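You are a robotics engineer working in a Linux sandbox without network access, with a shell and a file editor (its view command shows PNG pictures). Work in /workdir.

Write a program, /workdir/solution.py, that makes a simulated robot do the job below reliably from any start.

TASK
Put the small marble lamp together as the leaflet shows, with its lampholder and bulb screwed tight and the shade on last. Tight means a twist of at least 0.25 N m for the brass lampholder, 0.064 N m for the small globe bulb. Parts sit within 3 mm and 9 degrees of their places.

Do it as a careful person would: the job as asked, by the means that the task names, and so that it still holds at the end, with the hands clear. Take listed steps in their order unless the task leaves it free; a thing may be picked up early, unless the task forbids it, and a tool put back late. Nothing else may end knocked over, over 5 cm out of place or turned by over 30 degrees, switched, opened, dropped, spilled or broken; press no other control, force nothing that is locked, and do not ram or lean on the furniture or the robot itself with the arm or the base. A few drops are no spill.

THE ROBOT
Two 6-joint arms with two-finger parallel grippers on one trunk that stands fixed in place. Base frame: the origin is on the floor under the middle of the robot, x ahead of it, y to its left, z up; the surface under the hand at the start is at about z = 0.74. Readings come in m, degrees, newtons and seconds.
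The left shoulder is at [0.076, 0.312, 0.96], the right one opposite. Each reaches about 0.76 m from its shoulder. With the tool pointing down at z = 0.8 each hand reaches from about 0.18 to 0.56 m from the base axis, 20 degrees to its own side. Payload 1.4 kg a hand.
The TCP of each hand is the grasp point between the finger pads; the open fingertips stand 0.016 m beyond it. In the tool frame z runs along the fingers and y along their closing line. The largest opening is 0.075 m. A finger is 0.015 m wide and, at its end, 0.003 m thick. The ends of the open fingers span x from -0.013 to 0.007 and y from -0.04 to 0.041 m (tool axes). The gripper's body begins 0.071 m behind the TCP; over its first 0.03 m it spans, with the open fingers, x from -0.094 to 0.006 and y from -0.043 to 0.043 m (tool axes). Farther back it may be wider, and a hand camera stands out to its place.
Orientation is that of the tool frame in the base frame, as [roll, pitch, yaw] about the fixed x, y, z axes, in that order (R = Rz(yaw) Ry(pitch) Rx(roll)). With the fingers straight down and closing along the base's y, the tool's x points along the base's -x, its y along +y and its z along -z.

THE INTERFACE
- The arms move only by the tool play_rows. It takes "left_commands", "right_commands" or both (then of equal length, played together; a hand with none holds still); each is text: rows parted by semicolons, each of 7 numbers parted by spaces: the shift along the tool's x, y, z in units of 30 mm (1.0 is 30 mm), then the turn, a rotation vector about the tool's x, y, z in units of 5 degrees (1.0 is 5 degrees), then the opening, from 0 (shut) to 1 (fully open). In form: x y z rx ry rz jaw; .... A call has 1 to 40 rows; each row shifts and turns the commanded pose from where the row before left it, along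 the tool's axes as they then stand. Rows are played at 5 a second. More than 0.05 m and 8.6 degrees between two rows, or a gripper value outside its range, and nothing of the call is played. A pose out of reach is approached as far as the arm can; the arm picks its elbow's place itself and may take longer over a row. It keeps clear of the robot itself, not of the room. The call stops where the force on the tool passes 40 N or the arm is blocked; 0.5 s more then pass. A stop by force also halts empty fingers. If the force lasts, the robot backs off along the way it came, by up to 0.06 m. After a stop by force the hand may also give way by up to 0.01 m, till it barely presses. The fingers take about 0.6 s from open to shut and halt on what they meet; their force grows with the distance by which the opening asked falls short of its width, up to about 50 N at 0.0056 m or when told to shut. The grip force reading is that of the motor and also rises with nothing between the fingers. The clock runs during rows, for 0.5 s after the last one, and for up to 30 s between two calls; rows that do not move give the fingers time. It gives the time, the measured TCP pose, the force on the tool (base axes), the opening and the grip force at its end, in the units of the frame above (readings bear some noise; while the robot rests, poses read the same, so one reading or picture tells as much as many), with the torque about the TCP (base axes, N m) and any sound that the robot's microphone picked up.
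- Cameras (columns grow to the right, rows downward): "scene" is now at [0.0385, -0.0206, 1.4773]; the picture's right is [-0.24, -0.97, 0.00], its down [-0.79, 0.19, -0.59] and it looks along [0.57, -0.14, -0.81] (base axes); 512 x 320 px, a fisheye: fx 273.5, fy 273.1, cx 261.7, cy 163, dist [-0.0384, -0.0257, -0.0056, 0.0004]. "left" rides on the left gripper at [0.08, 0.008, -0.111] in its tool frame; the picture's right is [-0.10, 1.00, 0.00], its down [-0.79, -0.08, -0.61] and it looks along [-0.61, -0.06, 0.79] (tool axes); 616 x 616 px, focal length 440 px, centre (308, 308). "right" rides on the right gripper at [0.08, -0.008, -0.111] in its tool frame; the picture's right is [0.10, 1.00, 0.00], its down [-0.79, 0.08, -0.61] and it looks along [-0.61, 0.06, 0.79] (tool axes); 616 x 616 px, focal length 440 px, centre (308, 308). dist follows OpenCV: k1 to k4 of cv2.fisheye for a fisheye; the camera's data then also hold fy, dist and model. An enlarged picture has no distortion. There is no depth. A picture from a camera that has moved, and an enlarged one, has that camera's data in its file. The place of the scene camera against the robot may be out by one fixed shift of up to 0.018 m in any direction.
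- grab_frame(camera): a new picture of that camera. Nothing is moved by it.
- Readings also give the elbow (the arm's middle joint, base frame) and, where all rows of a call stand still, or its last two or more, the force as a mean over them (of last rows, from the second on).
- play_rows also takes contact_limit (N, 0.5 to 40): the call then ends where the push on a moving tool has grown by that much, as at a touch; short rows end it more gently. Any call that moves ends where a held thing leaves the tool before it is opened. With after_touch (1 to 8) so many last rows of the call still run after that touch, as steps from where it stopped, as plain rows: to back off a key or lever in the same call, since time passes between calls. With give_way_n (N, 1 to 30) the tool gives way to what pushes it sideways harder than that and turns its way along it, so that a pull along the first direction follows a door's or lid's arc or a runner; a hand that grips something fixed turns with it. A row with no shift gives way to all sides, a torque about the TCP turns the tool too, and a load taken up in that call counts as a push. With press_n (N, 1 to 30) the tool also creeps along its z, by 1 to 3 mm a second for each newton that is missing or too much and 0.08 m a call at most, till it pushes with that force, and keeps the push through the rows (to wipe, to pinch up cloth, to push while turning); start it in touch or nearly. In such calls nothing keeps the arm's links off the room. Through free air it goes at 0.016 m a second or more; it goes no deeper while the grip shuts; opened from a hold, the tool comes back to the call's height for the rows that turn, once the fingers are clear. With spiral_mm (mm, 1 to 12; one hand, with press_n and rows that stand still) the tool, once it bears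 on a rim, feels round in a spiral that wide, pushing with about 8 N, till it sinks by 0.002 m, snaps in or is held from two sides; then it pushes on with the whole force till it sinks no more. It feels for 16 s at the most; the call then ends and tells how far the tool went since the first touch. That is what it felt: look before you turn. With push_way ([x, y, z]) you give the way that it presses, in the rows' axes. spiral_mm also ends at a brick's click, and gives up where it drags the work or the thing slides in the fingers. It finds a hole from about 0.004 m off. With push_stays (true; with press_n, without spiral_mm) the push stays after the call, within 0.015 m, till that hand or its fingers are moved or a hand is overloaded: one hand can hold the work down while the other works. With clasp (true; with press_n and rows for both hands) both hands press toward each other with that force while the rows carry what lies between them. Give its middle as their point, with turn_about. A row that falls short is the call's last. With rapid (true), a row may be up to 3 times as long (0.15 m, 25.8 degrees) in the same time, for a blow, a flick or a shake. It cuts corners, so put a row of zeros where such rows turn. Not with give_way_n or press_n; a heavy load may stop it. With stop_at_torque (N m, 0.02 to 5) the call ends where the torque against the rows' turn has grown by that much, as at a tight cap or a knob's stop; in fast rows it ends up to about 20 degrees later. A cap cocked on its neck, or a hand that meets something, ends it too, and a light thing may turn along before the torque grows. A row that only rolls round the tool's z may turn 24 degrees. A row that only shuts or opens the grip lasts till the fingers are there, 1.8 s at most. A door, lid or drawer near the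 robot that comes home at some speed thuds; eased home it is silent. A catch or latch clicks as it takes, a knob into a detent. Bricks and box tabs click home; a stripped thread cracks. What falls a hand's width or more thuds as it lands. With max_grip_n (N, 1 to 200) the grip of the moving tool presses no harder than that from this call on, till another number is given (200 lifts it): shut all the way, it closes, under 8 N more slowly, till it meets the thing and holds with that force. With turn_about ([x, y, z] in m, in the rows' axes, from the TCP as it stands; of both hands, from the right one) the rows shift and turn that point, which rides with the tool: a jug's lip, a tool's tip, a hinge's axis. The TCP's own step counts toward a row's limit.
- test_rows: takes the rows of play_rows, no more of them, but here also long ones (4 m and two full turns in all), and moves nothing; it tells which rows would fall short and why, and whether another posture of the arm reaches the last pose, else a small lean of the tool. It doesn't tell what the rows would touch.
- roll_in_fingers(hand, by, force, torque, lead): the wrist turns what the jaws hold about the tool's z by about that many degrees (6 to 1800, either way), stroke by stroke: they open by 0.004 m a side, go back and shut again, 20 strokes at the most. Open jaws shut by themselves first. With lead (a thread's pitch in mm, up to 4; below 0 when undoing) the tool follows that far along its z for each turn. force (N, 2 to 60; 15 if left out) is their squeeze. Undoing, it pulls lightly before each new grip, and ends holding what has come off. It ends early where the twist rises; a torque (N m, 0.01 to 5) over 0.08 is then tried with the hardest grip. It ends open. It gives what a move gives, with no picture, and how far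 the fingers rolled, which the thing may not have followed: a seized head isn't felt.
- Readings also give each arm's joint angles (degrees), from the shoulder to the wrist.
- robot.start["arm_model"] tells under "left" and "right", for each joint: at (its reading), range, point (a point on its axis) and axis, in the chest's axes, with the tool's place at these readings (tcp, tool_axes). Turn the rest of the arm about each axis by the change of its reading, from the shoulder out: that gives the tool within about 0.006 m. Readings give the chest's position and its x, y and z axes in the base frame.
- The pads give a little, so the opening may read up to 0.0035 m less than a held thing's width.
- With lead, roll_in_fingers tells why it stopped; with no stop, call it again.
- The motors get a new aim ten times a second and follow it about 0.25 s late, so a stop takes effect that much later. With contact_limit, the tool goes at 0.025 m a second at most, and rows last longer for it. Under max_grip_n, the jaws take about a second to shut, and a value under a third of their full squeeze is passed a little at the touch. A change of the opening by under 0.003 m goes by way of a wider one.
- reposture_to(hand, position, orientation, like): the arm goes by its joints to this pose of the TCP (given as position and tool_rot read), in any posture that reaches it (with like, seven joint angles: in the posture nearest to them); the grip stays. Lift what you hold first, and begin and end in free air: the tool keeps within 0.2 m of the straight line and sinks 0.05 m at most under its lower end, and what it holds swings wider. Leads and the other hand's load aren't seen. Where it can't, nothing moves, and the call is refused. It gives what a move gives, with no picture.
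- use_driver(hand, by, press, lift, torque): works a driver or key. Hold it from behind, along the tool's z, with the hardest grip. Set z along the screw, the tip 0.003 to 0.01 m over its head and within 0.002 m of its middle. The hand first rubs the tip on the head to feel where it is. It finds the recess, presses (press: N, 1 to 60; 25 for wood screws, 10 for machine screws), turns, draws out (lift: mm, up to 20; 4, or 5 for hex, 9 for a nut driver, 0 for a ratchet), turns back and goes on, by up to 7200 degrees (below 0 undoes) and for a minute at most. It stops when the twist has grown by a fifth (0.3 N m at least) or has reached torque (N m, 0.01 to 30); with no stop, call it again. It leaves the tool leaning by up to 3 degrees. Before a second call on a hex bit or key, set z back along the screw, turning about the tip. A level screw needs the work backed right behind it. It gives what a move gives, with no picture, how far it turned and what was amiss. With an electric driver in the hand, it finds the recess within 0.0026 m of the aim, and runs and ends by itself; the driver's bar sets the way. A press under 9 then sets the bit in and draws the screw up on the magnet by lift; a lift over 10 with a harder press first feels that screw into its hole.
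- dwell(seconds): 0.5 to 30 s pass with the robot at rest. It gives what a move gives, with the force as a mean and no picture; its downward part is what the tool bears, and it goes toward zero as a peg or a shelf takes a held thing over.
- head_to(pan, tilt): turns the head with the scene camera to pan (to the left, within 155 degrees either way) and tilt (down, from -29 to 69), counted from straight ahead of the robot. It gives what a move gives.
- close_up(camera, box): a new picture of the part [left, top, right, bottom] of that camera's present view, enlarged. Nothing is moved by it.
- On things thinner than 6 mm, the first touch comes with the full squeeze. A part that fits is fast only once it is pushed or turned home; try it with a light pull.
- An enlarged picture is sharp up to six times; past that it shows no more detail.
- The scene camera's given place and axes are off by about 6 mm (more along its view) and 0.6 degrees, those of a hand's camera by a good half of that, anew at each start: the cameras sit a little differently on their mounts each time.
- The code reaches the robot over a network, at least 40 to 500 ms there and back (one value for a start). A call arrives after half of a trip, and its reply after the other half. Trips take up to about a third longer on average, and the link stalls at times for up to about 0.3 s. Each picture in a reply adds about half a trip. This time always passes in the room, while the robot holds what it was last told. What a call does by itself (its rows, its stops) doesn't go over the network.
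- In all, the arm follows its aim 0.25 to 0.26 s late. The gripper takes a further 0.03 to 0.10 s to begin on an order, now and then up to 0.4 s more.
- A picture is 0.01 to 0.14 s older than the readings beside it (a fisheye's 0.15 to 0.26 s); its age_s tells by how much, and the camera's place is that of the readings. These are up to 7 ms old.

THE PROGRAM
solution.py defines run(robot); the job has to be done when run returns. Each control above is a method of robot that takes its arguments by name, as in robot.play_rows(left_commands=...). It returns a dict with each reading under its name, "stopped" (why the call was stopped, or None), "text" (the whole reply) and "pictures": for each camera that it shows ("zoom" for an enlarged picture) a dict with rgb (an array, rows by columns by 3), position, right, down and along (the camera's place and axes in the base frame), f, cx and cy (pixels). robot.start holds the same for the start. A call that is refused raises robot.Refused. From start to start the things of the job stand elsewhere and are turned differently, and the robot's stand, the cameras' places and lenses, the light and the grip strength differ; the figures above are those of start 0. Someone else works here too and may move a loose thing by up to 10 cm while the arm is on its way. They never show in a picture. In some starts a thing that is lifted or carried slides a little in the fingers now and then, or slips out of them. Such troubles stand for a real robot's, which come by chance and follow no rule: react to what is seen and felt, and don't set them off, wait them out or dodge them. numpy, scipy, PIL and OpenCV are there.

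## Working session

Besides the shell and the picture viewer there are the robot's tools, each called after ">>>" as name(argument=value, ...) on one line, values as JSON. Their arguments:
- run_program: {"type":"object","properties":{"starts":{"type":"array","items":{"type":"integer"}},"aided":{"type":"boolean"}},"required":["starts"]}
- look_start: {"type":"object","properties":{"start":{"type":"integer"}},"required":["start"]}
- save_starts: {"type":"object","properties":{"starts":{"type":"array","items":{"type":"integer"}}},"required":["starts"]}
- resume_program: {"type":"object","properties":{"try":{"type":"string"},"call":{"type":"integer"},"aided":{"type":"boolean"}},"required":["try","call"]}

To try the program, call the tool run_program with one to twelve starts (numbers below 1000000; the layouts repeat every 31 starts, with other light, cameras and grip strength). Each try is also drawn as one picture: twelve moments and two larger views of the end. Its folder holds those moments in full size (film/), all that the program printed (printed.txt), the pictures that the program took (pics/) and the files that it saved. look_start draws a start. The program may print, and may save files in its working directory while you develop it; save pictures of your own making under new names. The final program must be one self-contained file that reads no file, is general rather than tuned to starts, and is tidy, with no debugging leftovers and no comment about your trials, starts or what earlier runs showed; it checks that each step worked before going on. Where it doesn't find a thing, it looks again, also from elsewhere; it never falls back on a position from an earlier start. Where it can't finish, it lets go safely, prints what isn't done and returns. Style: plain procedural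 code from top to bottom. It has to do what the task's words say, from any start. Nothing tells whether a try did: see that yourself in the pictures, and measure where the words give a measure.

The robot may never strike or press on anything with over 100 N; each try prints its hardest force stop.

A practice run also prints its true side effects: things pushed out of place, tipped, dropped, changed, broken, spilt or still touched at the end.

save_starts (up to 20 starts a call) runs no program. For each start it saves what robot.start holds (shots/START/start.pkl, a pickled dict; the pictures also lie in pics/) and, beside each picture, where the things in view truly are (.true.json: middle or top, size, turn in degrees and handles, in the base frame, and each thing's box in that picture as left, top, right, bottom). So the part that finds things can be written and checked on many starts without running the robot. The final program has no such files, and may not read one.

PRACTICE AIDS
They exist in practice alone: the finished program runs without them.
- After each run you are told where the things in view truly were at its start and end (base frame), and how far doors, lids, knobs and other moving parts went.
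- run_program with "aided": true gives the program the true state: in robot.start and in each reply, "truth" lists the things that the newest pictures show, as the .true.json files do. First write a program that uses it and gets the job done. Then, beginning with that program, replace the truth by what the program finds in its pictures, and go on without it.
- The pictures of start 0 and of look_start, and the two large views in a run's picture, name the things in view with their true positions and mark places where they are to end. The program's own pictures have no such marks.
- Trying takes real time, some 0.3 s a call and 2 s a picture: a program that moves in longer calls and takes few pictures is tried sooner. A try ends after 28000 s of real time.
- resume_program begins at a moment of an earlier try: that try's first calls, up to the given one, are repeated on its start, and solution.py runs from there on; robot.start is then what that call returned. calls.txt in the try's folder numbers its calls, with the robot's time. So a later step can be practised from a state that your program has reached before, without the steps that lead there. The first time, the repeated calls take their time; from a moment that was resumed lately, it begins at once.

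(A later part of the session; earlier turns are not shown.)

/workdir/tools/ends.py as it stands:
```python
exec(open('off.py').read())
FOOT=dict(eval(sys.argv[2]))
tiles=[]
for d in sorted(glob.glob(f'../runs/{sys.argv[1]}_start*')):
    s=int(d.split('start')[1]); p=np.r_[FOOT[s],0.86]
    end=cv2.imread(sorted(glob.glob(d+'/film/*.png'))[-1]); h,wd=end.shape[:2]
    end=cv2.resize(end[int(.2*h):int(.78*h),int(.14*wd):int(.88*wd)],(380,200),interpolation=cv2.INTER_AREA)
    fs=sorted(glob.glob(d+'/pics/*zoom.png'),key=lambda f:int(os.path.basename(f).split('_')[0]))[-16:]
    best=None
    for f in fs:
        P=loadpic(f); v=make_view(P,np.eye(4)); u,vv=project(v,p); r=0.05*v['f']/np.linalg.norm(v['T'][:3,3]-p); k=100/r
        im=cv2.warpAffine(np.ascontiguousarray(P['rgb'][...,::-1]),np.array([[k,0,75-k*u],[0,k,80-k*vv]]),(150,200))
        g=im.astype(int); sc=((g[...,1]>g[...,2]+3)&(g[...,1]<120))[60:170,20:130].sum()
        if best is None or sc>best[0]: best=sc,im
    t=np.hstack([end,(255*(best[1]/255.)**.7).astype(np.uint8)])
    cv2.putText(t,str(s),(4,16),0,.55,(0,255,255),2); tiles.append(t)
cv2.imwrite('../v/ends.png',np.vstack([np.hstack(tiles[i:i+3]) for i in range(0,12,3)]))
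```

>>> run_program(starts=[633,726,729,731,733,735,736,737,738,714,718,740])

```text
start 633: the program ran to its end; ended at 892 s after 717 calls; force stops 0; side effects: none; picture: runs/060_start633/film.png
truly, at the start (base frame, m): tall marble taper middle [0.609, -0.007, 0.77], turned -150.0 degrees; brass band middle [0.54, 0.315, 0.757], turned -90.0 degrees; brass band middle [0.54, 0.245, 0.757], turned -90.0 degrees; brass band middle [0.54, 0.175, 0.757], turned -90.0 degrees; green marble block middle [0.284, 0.158, 0.747], turned -2.0 degrees; green marble block middle [0.357, 0.354, 0.747], turned 179.0 degrees; flared marble block middle [0.413, -0.268, 0.765], turned -94.0 degrees; small linen lampshade middle [0.549, -0.297, 0.785], turned -86.0 degrees; brass lampholder middle [0.314, 0.047, 0.759], turned -127.0 degrees; small globe bulb middle [0.556, -0.171, 0.772], turned 69.0 degrees
truly, at the end (base frame, m): tall marble taper middle [0.455, -0.03, 0.794], turned 179.0 degrees; brass band middle [0.455, -0.03, 0.845], turned 180.0 degrees; brass band middle [0.455, -0.031, 0.864], turned 180.0 degrees; brass band middle [0.455, -0.03, 0.826], turned 180.0 degrees; green marble block middle [0.455, -0.03, 0.855], turned 0.0 degrees; green marble block middle [0.455, -0.03, 0.836], turned 0.0 degrees; flared marble block middle [0.455, -0.03, 0.892], turned 0.0 degrees; small linen lampshade middle [0.453, -0.03, 0.978], turned 32.0 degrees; brass lampholder middle [0.455, -0.03, 0.936], turned -123.0 degrees; small globe bulb middle [0.455, -0.03, 0.971], turned 175.0 degrees
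The holder is tight: 0.57 N m, against 0.07 N m running free.
The bulb is tight: 0.48 N m, against 0.05 N m running free.
The lamp is put together.

start 726: the program ran to its end; ended at 1043 s after 736 calls; force stops 0; side effects: none; picture: runs/060_start726/film.png
truly, at the start (base frame, m): tall marble taper middle [0.609, -0.007, 0.77], turned -150.0 degrees; brass band middle [0.54, 0.315, 0.757], turned -90.0 degrees; brass band middle [0.54, 0.245, 0.757], turned -90.0 degrees; brass band middle [0.54, 0.175, 0.757], turned -90.0 degrees; green marble block middle [0.284, 0.158, 0.747], turned -2.0 degrees; green marble block middle [0.357, 0.354, 0.747], turned 179.0 degrees; flared marble block middle [0.413, -0.268, 0.765], turned -94.0 degrees; small linen lampshade middle [0.549, -0.297, 0.785], turned -86.0 degrees; brass lampholder middle [0.314, 0.047, 0.759], turned -127.0 degrees; small globe bulb middle [0.556, -0.171, 0.772], turned 69.0 degrees; marble lamp foot middle [0.455, -0.03, 0.835], turned -90.0 degrees
truly, at the end (base frame, m): tall marble taper middle [0.455, -0.03, 0.794], turned 180.0 degrees; brass band middle [0.455, -0.03, 0.845], turned -180.0 degrees; brass band middle [0.455, -0.03, 0.864], turned 180.0 degrees; brass band middle [0.455, -0.03, 0.826], turned 179.0 degrees; green marble block middle [0.455, -0.03, 0.855], turned 0.0 degrees; green marble block middle [0.455, -0.03, 0.836], turned 0.0 degrees; flared marble block middle [0.455, -0.03, 0.892], turned 0.0 degrees; small linen lampshade middle [0.455, -0.029, 0.978], turned 33.0 degrees; brass lampholder middle [0.455, -0.03, 0.936], turned -123.0 degrees; small globe bulb middle [0.455, -0.03, 0.971], turned 175.0 degrees
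The holder is tight: 0.45 N m, against 0.08 N m running free.
The bulb is tight: 0.46 N m, against 0.06 N m running free.
The lamp is put together.

start 729: the program ran to its end; ended at 971 s after 731 calls; force stops 0; side effects: none; picture: runs/060_start729/film.png
truly, at the start (base frame, m): tall marble taper middle [0.563, 0.048, 0.77], turned 25.0 degrees; brass band middle [0.49, 0.315, 0.757], turned -90.0 degrees; brass band middle [0.49, 0.245, 0.757], turned -90.0 degrees; brass band middle [0.49, 0.175, 0.757], turned -90.0 degrees; green marble block middle [0.286, 0.005, 0.747], turned -72.0 degrees; green marble block middle [0.342, 0.257, 0.747], turned 41.0 degrees; flared marble block middle [0.357, 0.169, 0.765], turned -22.0 degrees; small linen lampshade middle [0.475, -0.344, 0.785], turned 139.0 degrees; brass lampholder middle [0.246, -0.407, 0.759], turned -172.0 degrees; small globe bulb middle [0.309, -0.317, 0.772], turned 177.0 degrees; marble lamp foot middle [0.405, -0.03, 0.835], turned -90.0 degrees; leaflet middle [0.715, -0.1, 0.873], turned -89.0 degrees
truly, at the end (base frame, m): tall marble taper middle [0.405, -0.03, 0.794], turned 0.0 degrees; brass band middle [0.405, -0.03, 0.826], turned 180.0 degrees; brass band middle [0.405, -0.03, 0.864], turned 180.0 degrees; green marble block middle [0.405, -0.03, 0.855], turned -91.0 degrees; flared marble block middle [0.405, -0.03, 0.892], turned 0.0 degrees; small linen lampshade middle [0.403, -0.03, 0.978], turned -89.0 degrees; brass lampholder middle [0.405, -0.03, 0.936], turned 2.0 degrees; small globe bulb middle [0.405, -0.03, 0.971], turned -34.0 degrees
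The holder is tight: 0.39 N m, against 0.08 N m running free.
The bulb is tight: 0.24 N m, against 0.05 N m running free.
The lamp is put together.

start 731: the program ran to its end; ended at 1123 s after 756 calls; force stops 0; side effects: none; picture: runs/060_start731/film.png
truly, at the start (base frame, m): tall marble taper middle [0.375, 0.277, 0.77], turned -177.0 degrees; brass band middle [0.49, 0.315, 0.757], turned -90.0 degrees; brass band middle [0.49, 0.245, 0.757], turned -90.0 degrees; brass band middle [0.49, 0.175, 0.757], turned -90.0 degrees; green marble block middle [0.266, 0.347, 0.747], turned -123.0 degrees; green marble block middle [0.487, 0.464, 0.747], turned 19.0 degrees; flared marble block middle [0.57, -0.101, 0.765], turned 20.0 degrees; small linen lampshade middle [0.495, -0.365, 0.785], turned -110.0 degrees; brass lampholder middle [0.273, -0.269, 0.759], turned 62.0 degrees; small globe bulb middle [0.268, -0.383, 0.772], turned 53.0 degrees; marble lamp foot middle [0.405, -0.03, 0.835], turned -90.0 degrees
truly, at the end (base frame, m): tall marble taper middle [0.405, -0.029, 0.794], turned -180.0 degrees; brass band middle [0.405, -0.03, 0.826], turned 180.0 degrees; brass band middle [0.405, -0.03, 0.864], turned 180.0 degrees; green marble block middle [0.405, -0.03, 0.855], turned -90.0 degrees; green marble block middle [0.405, -0.03, 0.836], turned -90.0 degrees; flared marble block middle [0.405, -0.029, 0.892], turned 89.0 degrees; small linen lampshade middle [0.404, -0.028, 0.978], turned 30.0 degrees; brass lampholder middle [0.405, -0.03, 0.936], turned -154.0 degrees; small globe bulb middle [0.405, -0.03, 0.971], turned -141.0 degrees
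The holder is tight: 0.44 N m, against 0.07 N m running free.
The bulb is tight: 0.36 N m, against 0.05 N m running free.
The lamp is put together.

start 733: the program ran to its end; ended at 1344 s after 774 calls; force stops 0; side effects: none; picture: runs/060_start733/film.png
truly, at the start (base frame, m): tall marble taper middle [0.399, 0.018, 0.77], turned 132.0 degrees; brass band middle [0.59, 0.215, 0.757], turned -90.0 degrees; brass band middle [0.59, 0.145, 0.757], turned -90.0 degrees; brass band middle [0.59, 0.075, 0.757], turned -90.0 degrees; green marble block middle [0.464, 0.099, 0.747], turned 171.0 degrees; green marble block middle [0.41, 0.125, 0.747], turned 89.0 degrees; flared marble block middle [0.49, -0.264, 0.765], turned 0.0 degrees; small linen lampshade middle [0.648, -0.415, 0.785], turned -158.0 degrees; brass lampholder middle [0.405, -0.325, 0.759], turned -157.0 degrees; small globe bulb middle [0.352, -0.424, 0.772], turned 34.0 degrees; marble lamp foot middle [0.505, -0.13, 0.835], turned -90.0 degrees
truly, at the end (base frame, m): tall marble taper middle [0.505, -0.13, 0.794], turned 179.0 degrees; brass band middle [0.505, -0.13, 0.845], turned -1.0 degrees; brass band middle [0.505, -0.131, 0.864], turned -1.0 degrees; brass band middle [0.505, -0.13, 0.826], turned -1.0 degrees; green marble block middle [0.505, -0.13, 0.836], turned -91.0 degrees; green marble block middle [0.505, -0.131, 0.855], turned 179.0 degrees; small linen lampshade middle [0.507, -0.13, 0.978], turned -86.0 degrees; brass lampholder middle [0.505, -0.13, 0.936], turned -50.0 degrees; small globe bulb middle [0.505, -0.13, 0.971], turned -176.0 degrees
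The holder is tight: 0.58 N m, against 0.08 N m running free.
The bulb is tight: 0.45 N m, against 0.05 N m running free.
The lamp is put together.

start 735: the program ran to its end; ended at 900 s after 748 calls; force stops 0; side effects: none; picture: runs/060_start735/film.png
truly, at the start (base frame, m): tall marble taper middle [0.383, 0.318, 0.77], turned -75.0 degrees; brass band middle [0.49, 0.315, 0.757], turned -90.0 degrees; brass band middle [0.49, 0.245, 0.757], turned -90.0 degrees; brass band middle [0.49, 0.175, 0.757], turned -90.0 degrees; green marble block middle [0.288, 0.405, 0.747], turned -150.0 degrees; green marble block middle [0.35, 0.144, 0.747], turned -140.0 degrees; flared marble block middle [0.258, 0.018, 0.765], turned 101.0 degrees; small linen lampshade middle [0.566, -0.358, 0.785], turned -175.0 degrees; brass lampholder middle [0.553, -0.025, 0.759], turned -77.0 degrees; small globe bulb middle [0.42, -0.226, 0.772], turned -90.0 degrees; marble lamp foot middle [0.405, -0.03, 0.835], turned -90.0 degrees
truly, at the end (base frame, m): tall marble taper middle [0.405, -0.03, 0.794], turned -91.0 degrees; brass band middle [0.405, -0.03, 0.826], turned 179.0 degrees; brass band middle [0.405, -0.03, 0.864], turned 179.0 degrees; green marble block middle [0.405, -0.03, 0.855], turned -1.0 degrees; green marble block middle [0.404, -0.03, 0.836], turned 180.0 degrees; small linen lampshade middle [0.403, -0.03, 0.978], turned -89.0 degrees; brass lampholder middle [0.405, -0.03, 0.936], turned -70.0 degrees; small globe bulb middle [0.405, -0.03, 0.971], turned -18.0 degrees
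After 4 of 10 parts: the left arm stopped: stopped in row 3 (left hand): the held thing left the tool; the commanded pose is now the measured one.
The holder is tight: 0.43 N m, against 0.06 N m running free.
The bulb is tight: 0.37 N m, against 0.05 N m running free.
The lamp is put together.

start 736: the program ran to its end; ended at 1040 s after 800 calls; force stops 0; side effects: none; picture: runs/060_start736/film.png
truly, at the start (base frame, m): tall marble taper middle [0.425, 0.159, 0.77], turned -69.0 degrees; brass band middle [0.54, 0.365, 0.757], turned -90.0 degrees; brass band middle [0.54, 0.295, 0.757], turned -90.0 degrees; brass band middle [0.54, 0.225, 0.757], turned -90.0 degrees; green marble block middle [0.522, 0.462, 0.747], turned 64.0 degrees; green marble block middle [0.341, 0.181, 0.747], turned 78.0 degrees; flared marble block middle [0.445, -0.111, 0.765], turned -180.0 degrees; small linen lampshade middle [0.566, -0.236, 0.785], turned -84.0 degrees; brass lampholder middle [0.31, -0.06, 0.759], turned 48.0 degrees; small globe bulb middle [0.58, -0.043, 0.772], turned 60.0 degrees; marble lamp foot middle [0.455, 0.02, 0.835], turned -90.0 degrees
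truly, at the end (base frame, m): tall marble taper middle [0.455, 0.019, 0.794], turned -91.0 degrees; brass band middle [0.455, 0.02, 0.845], turned 179.0 degrees; brass band middle [0.455, 0.02, 0.826], turned 180.0 degrees; brass band middle [0.455, 0.019, 0.864], turned 178.0 degrees; green marble block middle [0.454, 0.019, 0.855], turned -91.0 degrees; green marble block middle [0.455, 0.02, 0.836], turned 90.0 degrees; flared marble block middle [0.454, 0.019, 0.892], turned 89.0 degrees; small linen lampshade middle [0.455, 0.019, 0.978], turned 31.0 degrees; brass lampholder middle [0.455, 0.02, 0.936], turned -3.0 degrees; small globe bulb middle [0.455, 0.02, 0.971], turned 118.0 degrees
After 2 of 10 parts: the green isn't where it should be.
After 7 of 10 parts: the right arm stopped: stopped in row 2 (right hand): the held thing left the tool; the commanded pose is now the measured one.
The holder is tight: 0.57 N m, against 0.07 N m running free.
The bulb is tight: 0.22 N m, against 0.05 N m running free.
The lamp is put together.

start 737: the program ran to its end; ended at 986 s after 773 calls; force stops 0; side effects: none; picture: runs/060_start737/film.png
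truly, at the start (base frame, m): tall marble taper middle [0.212, -0.052, 0.77], turned -4.0 degrees; brass band middle [0.44, 0.365, 0.757], turned -90.0 degrees; brass band middle [0.44, 0.295, 0.757], turned -90.0 degrees; brass band middle [0.44, 0.225, 0.757], turned -90.0 degrees; green marble block middle [0.283, 0.134, 0.747], turned 7.0 degrees; green marble block middle [0.398, 0.156, 0.747], turned -101.0 degrees; flared marble block middle [0.451, -0.35, 0.765], turned -107.0 degrees; small linen lampshade middle [0.404, -0.17, 0.785], turned 73.0 degrees; brass lampholder middle [0.227, -0.287, 0.759], turned 180.0 degrees; small globe bulb middle [0.2, -0.433, 0.772], turned -22.0 degrees; marble lamp foot middle [0.355, 0.02, 0.835], turned -90.0 degrees
truly, at the end (base frame, m): tall marble taper middle [0.355, 0.019, 0.794], turned -90.0 degrees; flared marble block middle [0.355, 0.02, 0.892], turned -91.0 degrees; small linen lampshade middle [0.355, 0.018, 0.978], turned 149.0 degrees; brass lampholder middle [0.355, 0.02, 0.936], turned 179.0 degrees; small globe bulb middle [0.355, 0.02, 0.971], turned -7.0 degrees
The holder is tight: 0.40 N m, against 0.08 N m running free.
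The bulb is tight: 0.25 N m, against 0.04 N m running free.
The lamp is put together.

start 738: the program ran to its end; ended at 1058 s after 796 calls; force stops 0; side effects: none; picture: runs/060_start738/film.png
truly, at the start (base frame, m): tall marble taper middle [0.35, 0.192, 0.77], turned 80.0 degrees; brass band middle [0.44, 0.315, 0.757], turned -90.0 degrees; brass band middle [0.44, 0.245, 0.757], turned -90.0 degrees; brass band middle [0.44, 0.175, 0.757], turned -90.0 degrees; green marble block middle [0.292, 0.393, 0.747], turned 13.0 degrees; green marble block middle [0.348, 0.324, 0.747], turned -53.0 degrees; flared marble block middle [0.251, 0.109, 0.765], turned -20.0 degrees; small linen lampshade middle [0.464, -0.313, 0.785], turned 68.0 degrees; small globe bulb middle [0.232, -0.243, 0.772], turned -133.0 degrees; marble lamp foot middle [0.355, -0.03, 0.835], turned -90.0 degrees; leaflet middle [0.659, 0.026, 0.873], turned -96.0 degrees
truly, at the end (base frame, m): tall marble taper middle [0.355, -0.03, 0.794], turned 90.0 degrees; flared marble block middle [0.355, -0.03, 0.892], turned 0.0 degrees; small linen lampshade middle [0.357, -0.031, 0.978], turned 149.0 degrees; brass lampholder middle [0.355, -0.03, 0.936], turned 101.0 degrees; small globe bulb middle [0.355, -0.03, 0.971], turned -133.0 degrees
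After 7 of 10 parts: the right arm stopped: stopped in row 1 (right hand): the held thing left the tool; the commanded pose is now the measured one.
The holder is tight: 0.83 N m, against 0.08 N m running free.
The bulb is tight: 0.50 N m, against 0.06 N m running free.
The lamp is put together.

start 714: the program ran to its end; ended at 973 s after 715 calls; force stops 0; side effects: none; picture: runs/060_start714/film.png
truly, at the start (base frame, m): tall marble taper middle [0.423, 0.469, 0.77], turned 144.0 degrees; brass band middle [0.49, 0.365, 0.757], turned -90.0 degrees; brass band middle [0.49, 0.295, 0.757], turned -90.0 degrees; brass band middle [0.49, 0.225, 0.757], turned -90.0 degrees; green marble block middle [0.252, 0.089, 0.747], turned 93.0 degrees; green marble block middle [0.609, 0.276, 0.747], turned -12.0 degrees; flared marble block middle [0.261, -0.001, 0.765], turned 99.0 degrees; small linen lampshade middle [0.612, -0.254, 0.785], turned 98.0 degrees; brass lampholder middle [0.242, -0.243, 0.759], turned -146.0 degrees; small globe bulb middle [0.315, -0.094, 0.772], turned 22.0 degrees; marble lamp foot middle [0.405, 0.02, 0.835], turned -90.0 degrees
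truly, at the end (base frame, m): tall marble taper middle [0.405, 0.02, 0.794], turned -1.0 degrees; brass band middle [0.405, 0.02, 0.826], turned 180.0 degrees; brass band middle [0.405, 0.02, 0.864], turned 179.0 degrees; flared marble block middle [0.405, 0.02, 0.892], turned 89.0 degrees; small linen lampshade middle [0.404, 0.021, 0.978], turned 153.0 degrees; brass lampholder middle [0.405, 0.02, 0.936], turned -173.0 degrees; small globe bulb middle [0.405, 0.02, 0.971], turned -7.0 degrees
The holder is tight: 0.42 N m, against 0.07 N m running free.
The bulb is tight: 0.28 N m, against 0.05 N m running free.
The lamp is put together.

start 718: the program ran to its end; ended at 1007 s after 756 calls; force stops 0; side effects: none; picture: runs/060_start718/film.png
truly, at the start (base frame, m): tall marble taper middle [0.346, 0.367, 0.77], turned 157.0 degrees; brass band middle [0.49, 0.265, 0.757], turned -90.0 degrees; brass band middle [0.49, 0.195, 0.757], turned -90.0 degrees; brass band middle [0.49, 0.125, 0.757], turned -90.0 degrees; green marble block middle [0.311, 0.24, 0.747], turned -43.0 degrees; green marble block middle [0.387, 0.208, 0.747], turned 82.0 degrees; flared marble block middle [0.331, 0.095, 0.765], turned -38.0 degrees; small linen lampshade middle [0.465, -0.253, 0.785], turned -90.0 degrees; brass lampholder middle [0.257, -0.051, 0.759], turned 175.0 degrees; marble lamp foot middle [0.405, -0.08, 0.835], turned -90.0 degrees
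truly, at the end (base frame, m): tall marble taper middle [0.405, -0.08, 0.794], turned -1.0 degrees; brass band middle [0.405, -0.08, 0.826], turned 180.0 degrees; brass band middle [0.405, -0.08, 0.845], turned 180.0 degrees; green marble block middle [0.405, -0.08, 0.836], turned 90.0 degrees; small linen lampshade middle [0.405, -0.08, 0.978], turned -96.0 degrees; brass lampholder middle [0.405, -0.08, 0.936], turned 155.0 degrees; small globe bulb middle [0.405, -0.08, 0.971], turned 151.0 degrees; model shelf middle [0.355, 0.905, 0.757], turned 0.0 degrees
The holder is tight: 0.57 N m, against 0.05 N m running free.
The bulb is tight: 0.23 N m, against 0.05 N m running free.
After 9 of 10 parts: the shade isn't where it should be.
The lamp is put together.

start 740: the program ran to its end; ended at 1167 s after 773 calls; force stops 0; side effects: none; picture: runs/060_start740/film.png
truly, at the start (base frame, m): tall marble taper middle [0.411, 0.329, 0.77], turned 7.0 degrees; brass band middle [0.54, 0.315, 0.757], turned -90.0 degrees; brass band middle [0.54, 0.245, 0.757], turned -90.0 degrees; brass band middle [0.54, 0.175, 0.757], turned -90.0 degrees; green marble block middle [0.634, 0.226, 0.747], turned -140.0 degrees; green marble block middle [0.426, 0.238, 0.747], turned 49.0 degrees; flared marble block middle [0.342, -0.24, 0.765], turned -73.0 degrees; small linen lampshade middle [0.593, -0.344, 0.785], turned -152.0 degrees; brass lampholder middle [0.584, -0.176, 0.759], turned 37.0 degrees; small globe bulb middle [0.331, -0.332, 0.772], turned -79.0 degrees; marble lamp foot middle [0.455, -0.03, 0.835], turned -90.0 degrees
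truly, at the end (base frame, m): tall marble taper middle [0.455, -0.03, 0.794], turned -90.0 degrees; brass band middle [0.456, -0.03, 0.826], turned 180.0 degrees; brass band middle [0.455, -0.03, 0.864], turned 179.0 degrees; brass band middle [0.455, -0.03, 0.845], turned 179.0 degrees; green marble block middle [0.455, -0.029, 0.855], turned 90.0 degrees; green marble block middle [0.455, -0.03, 0.836], turned 0.0 degrees; flared marble block middle [0.455, -0.03, 0.892], turned 89.0 degrees; small linen lampshade middle [0.454, -0.031, 0.978], turned -91.0 degrees; brass lampholder middle [0.455, -0.03, 0.936], turned 109.0 degrees; small globe bulb middle [0.455, -0.03, 0.971], turned 57.0 degrees
The holder is tight: 0.75 N m, against 0.08 N m running free.
The bulb is tight: 0.36 N m, against 0.06 N m running free.
The lamp is put together.
```

```bash
cd /workdir; cmp solution.py solution_060.py && echo same; cd tools; python3 ends.py 060 "{633:(.455,-.03),726:(.455,-.03),729:(.405,-.03),731:(.405,-.03),733:(.505,-.13),735:(.405,-.03),736:(.455,.02),737:(.355,.02),738:(.355,-.03),714:(.405,.02),718:(.405,-.08),740:(.455,-.03)}"; ls -la /workdir/v/ends.png
```

```text
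same
-rw-r--r-- 1 agent agent 1403291 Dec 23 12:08 /workdir/v/ends.png
```

View /workdir/v/ends.png

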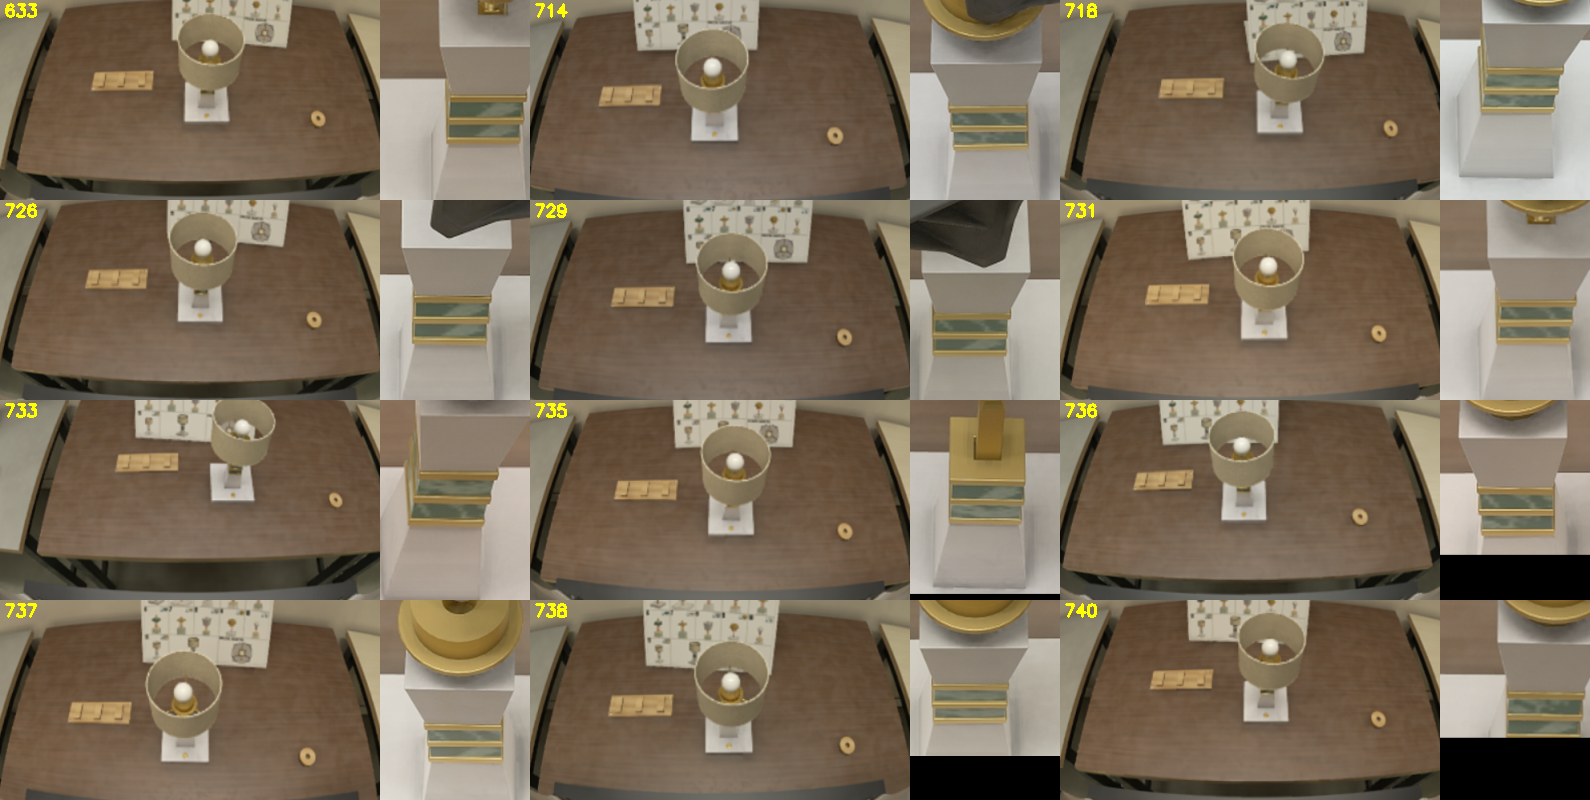

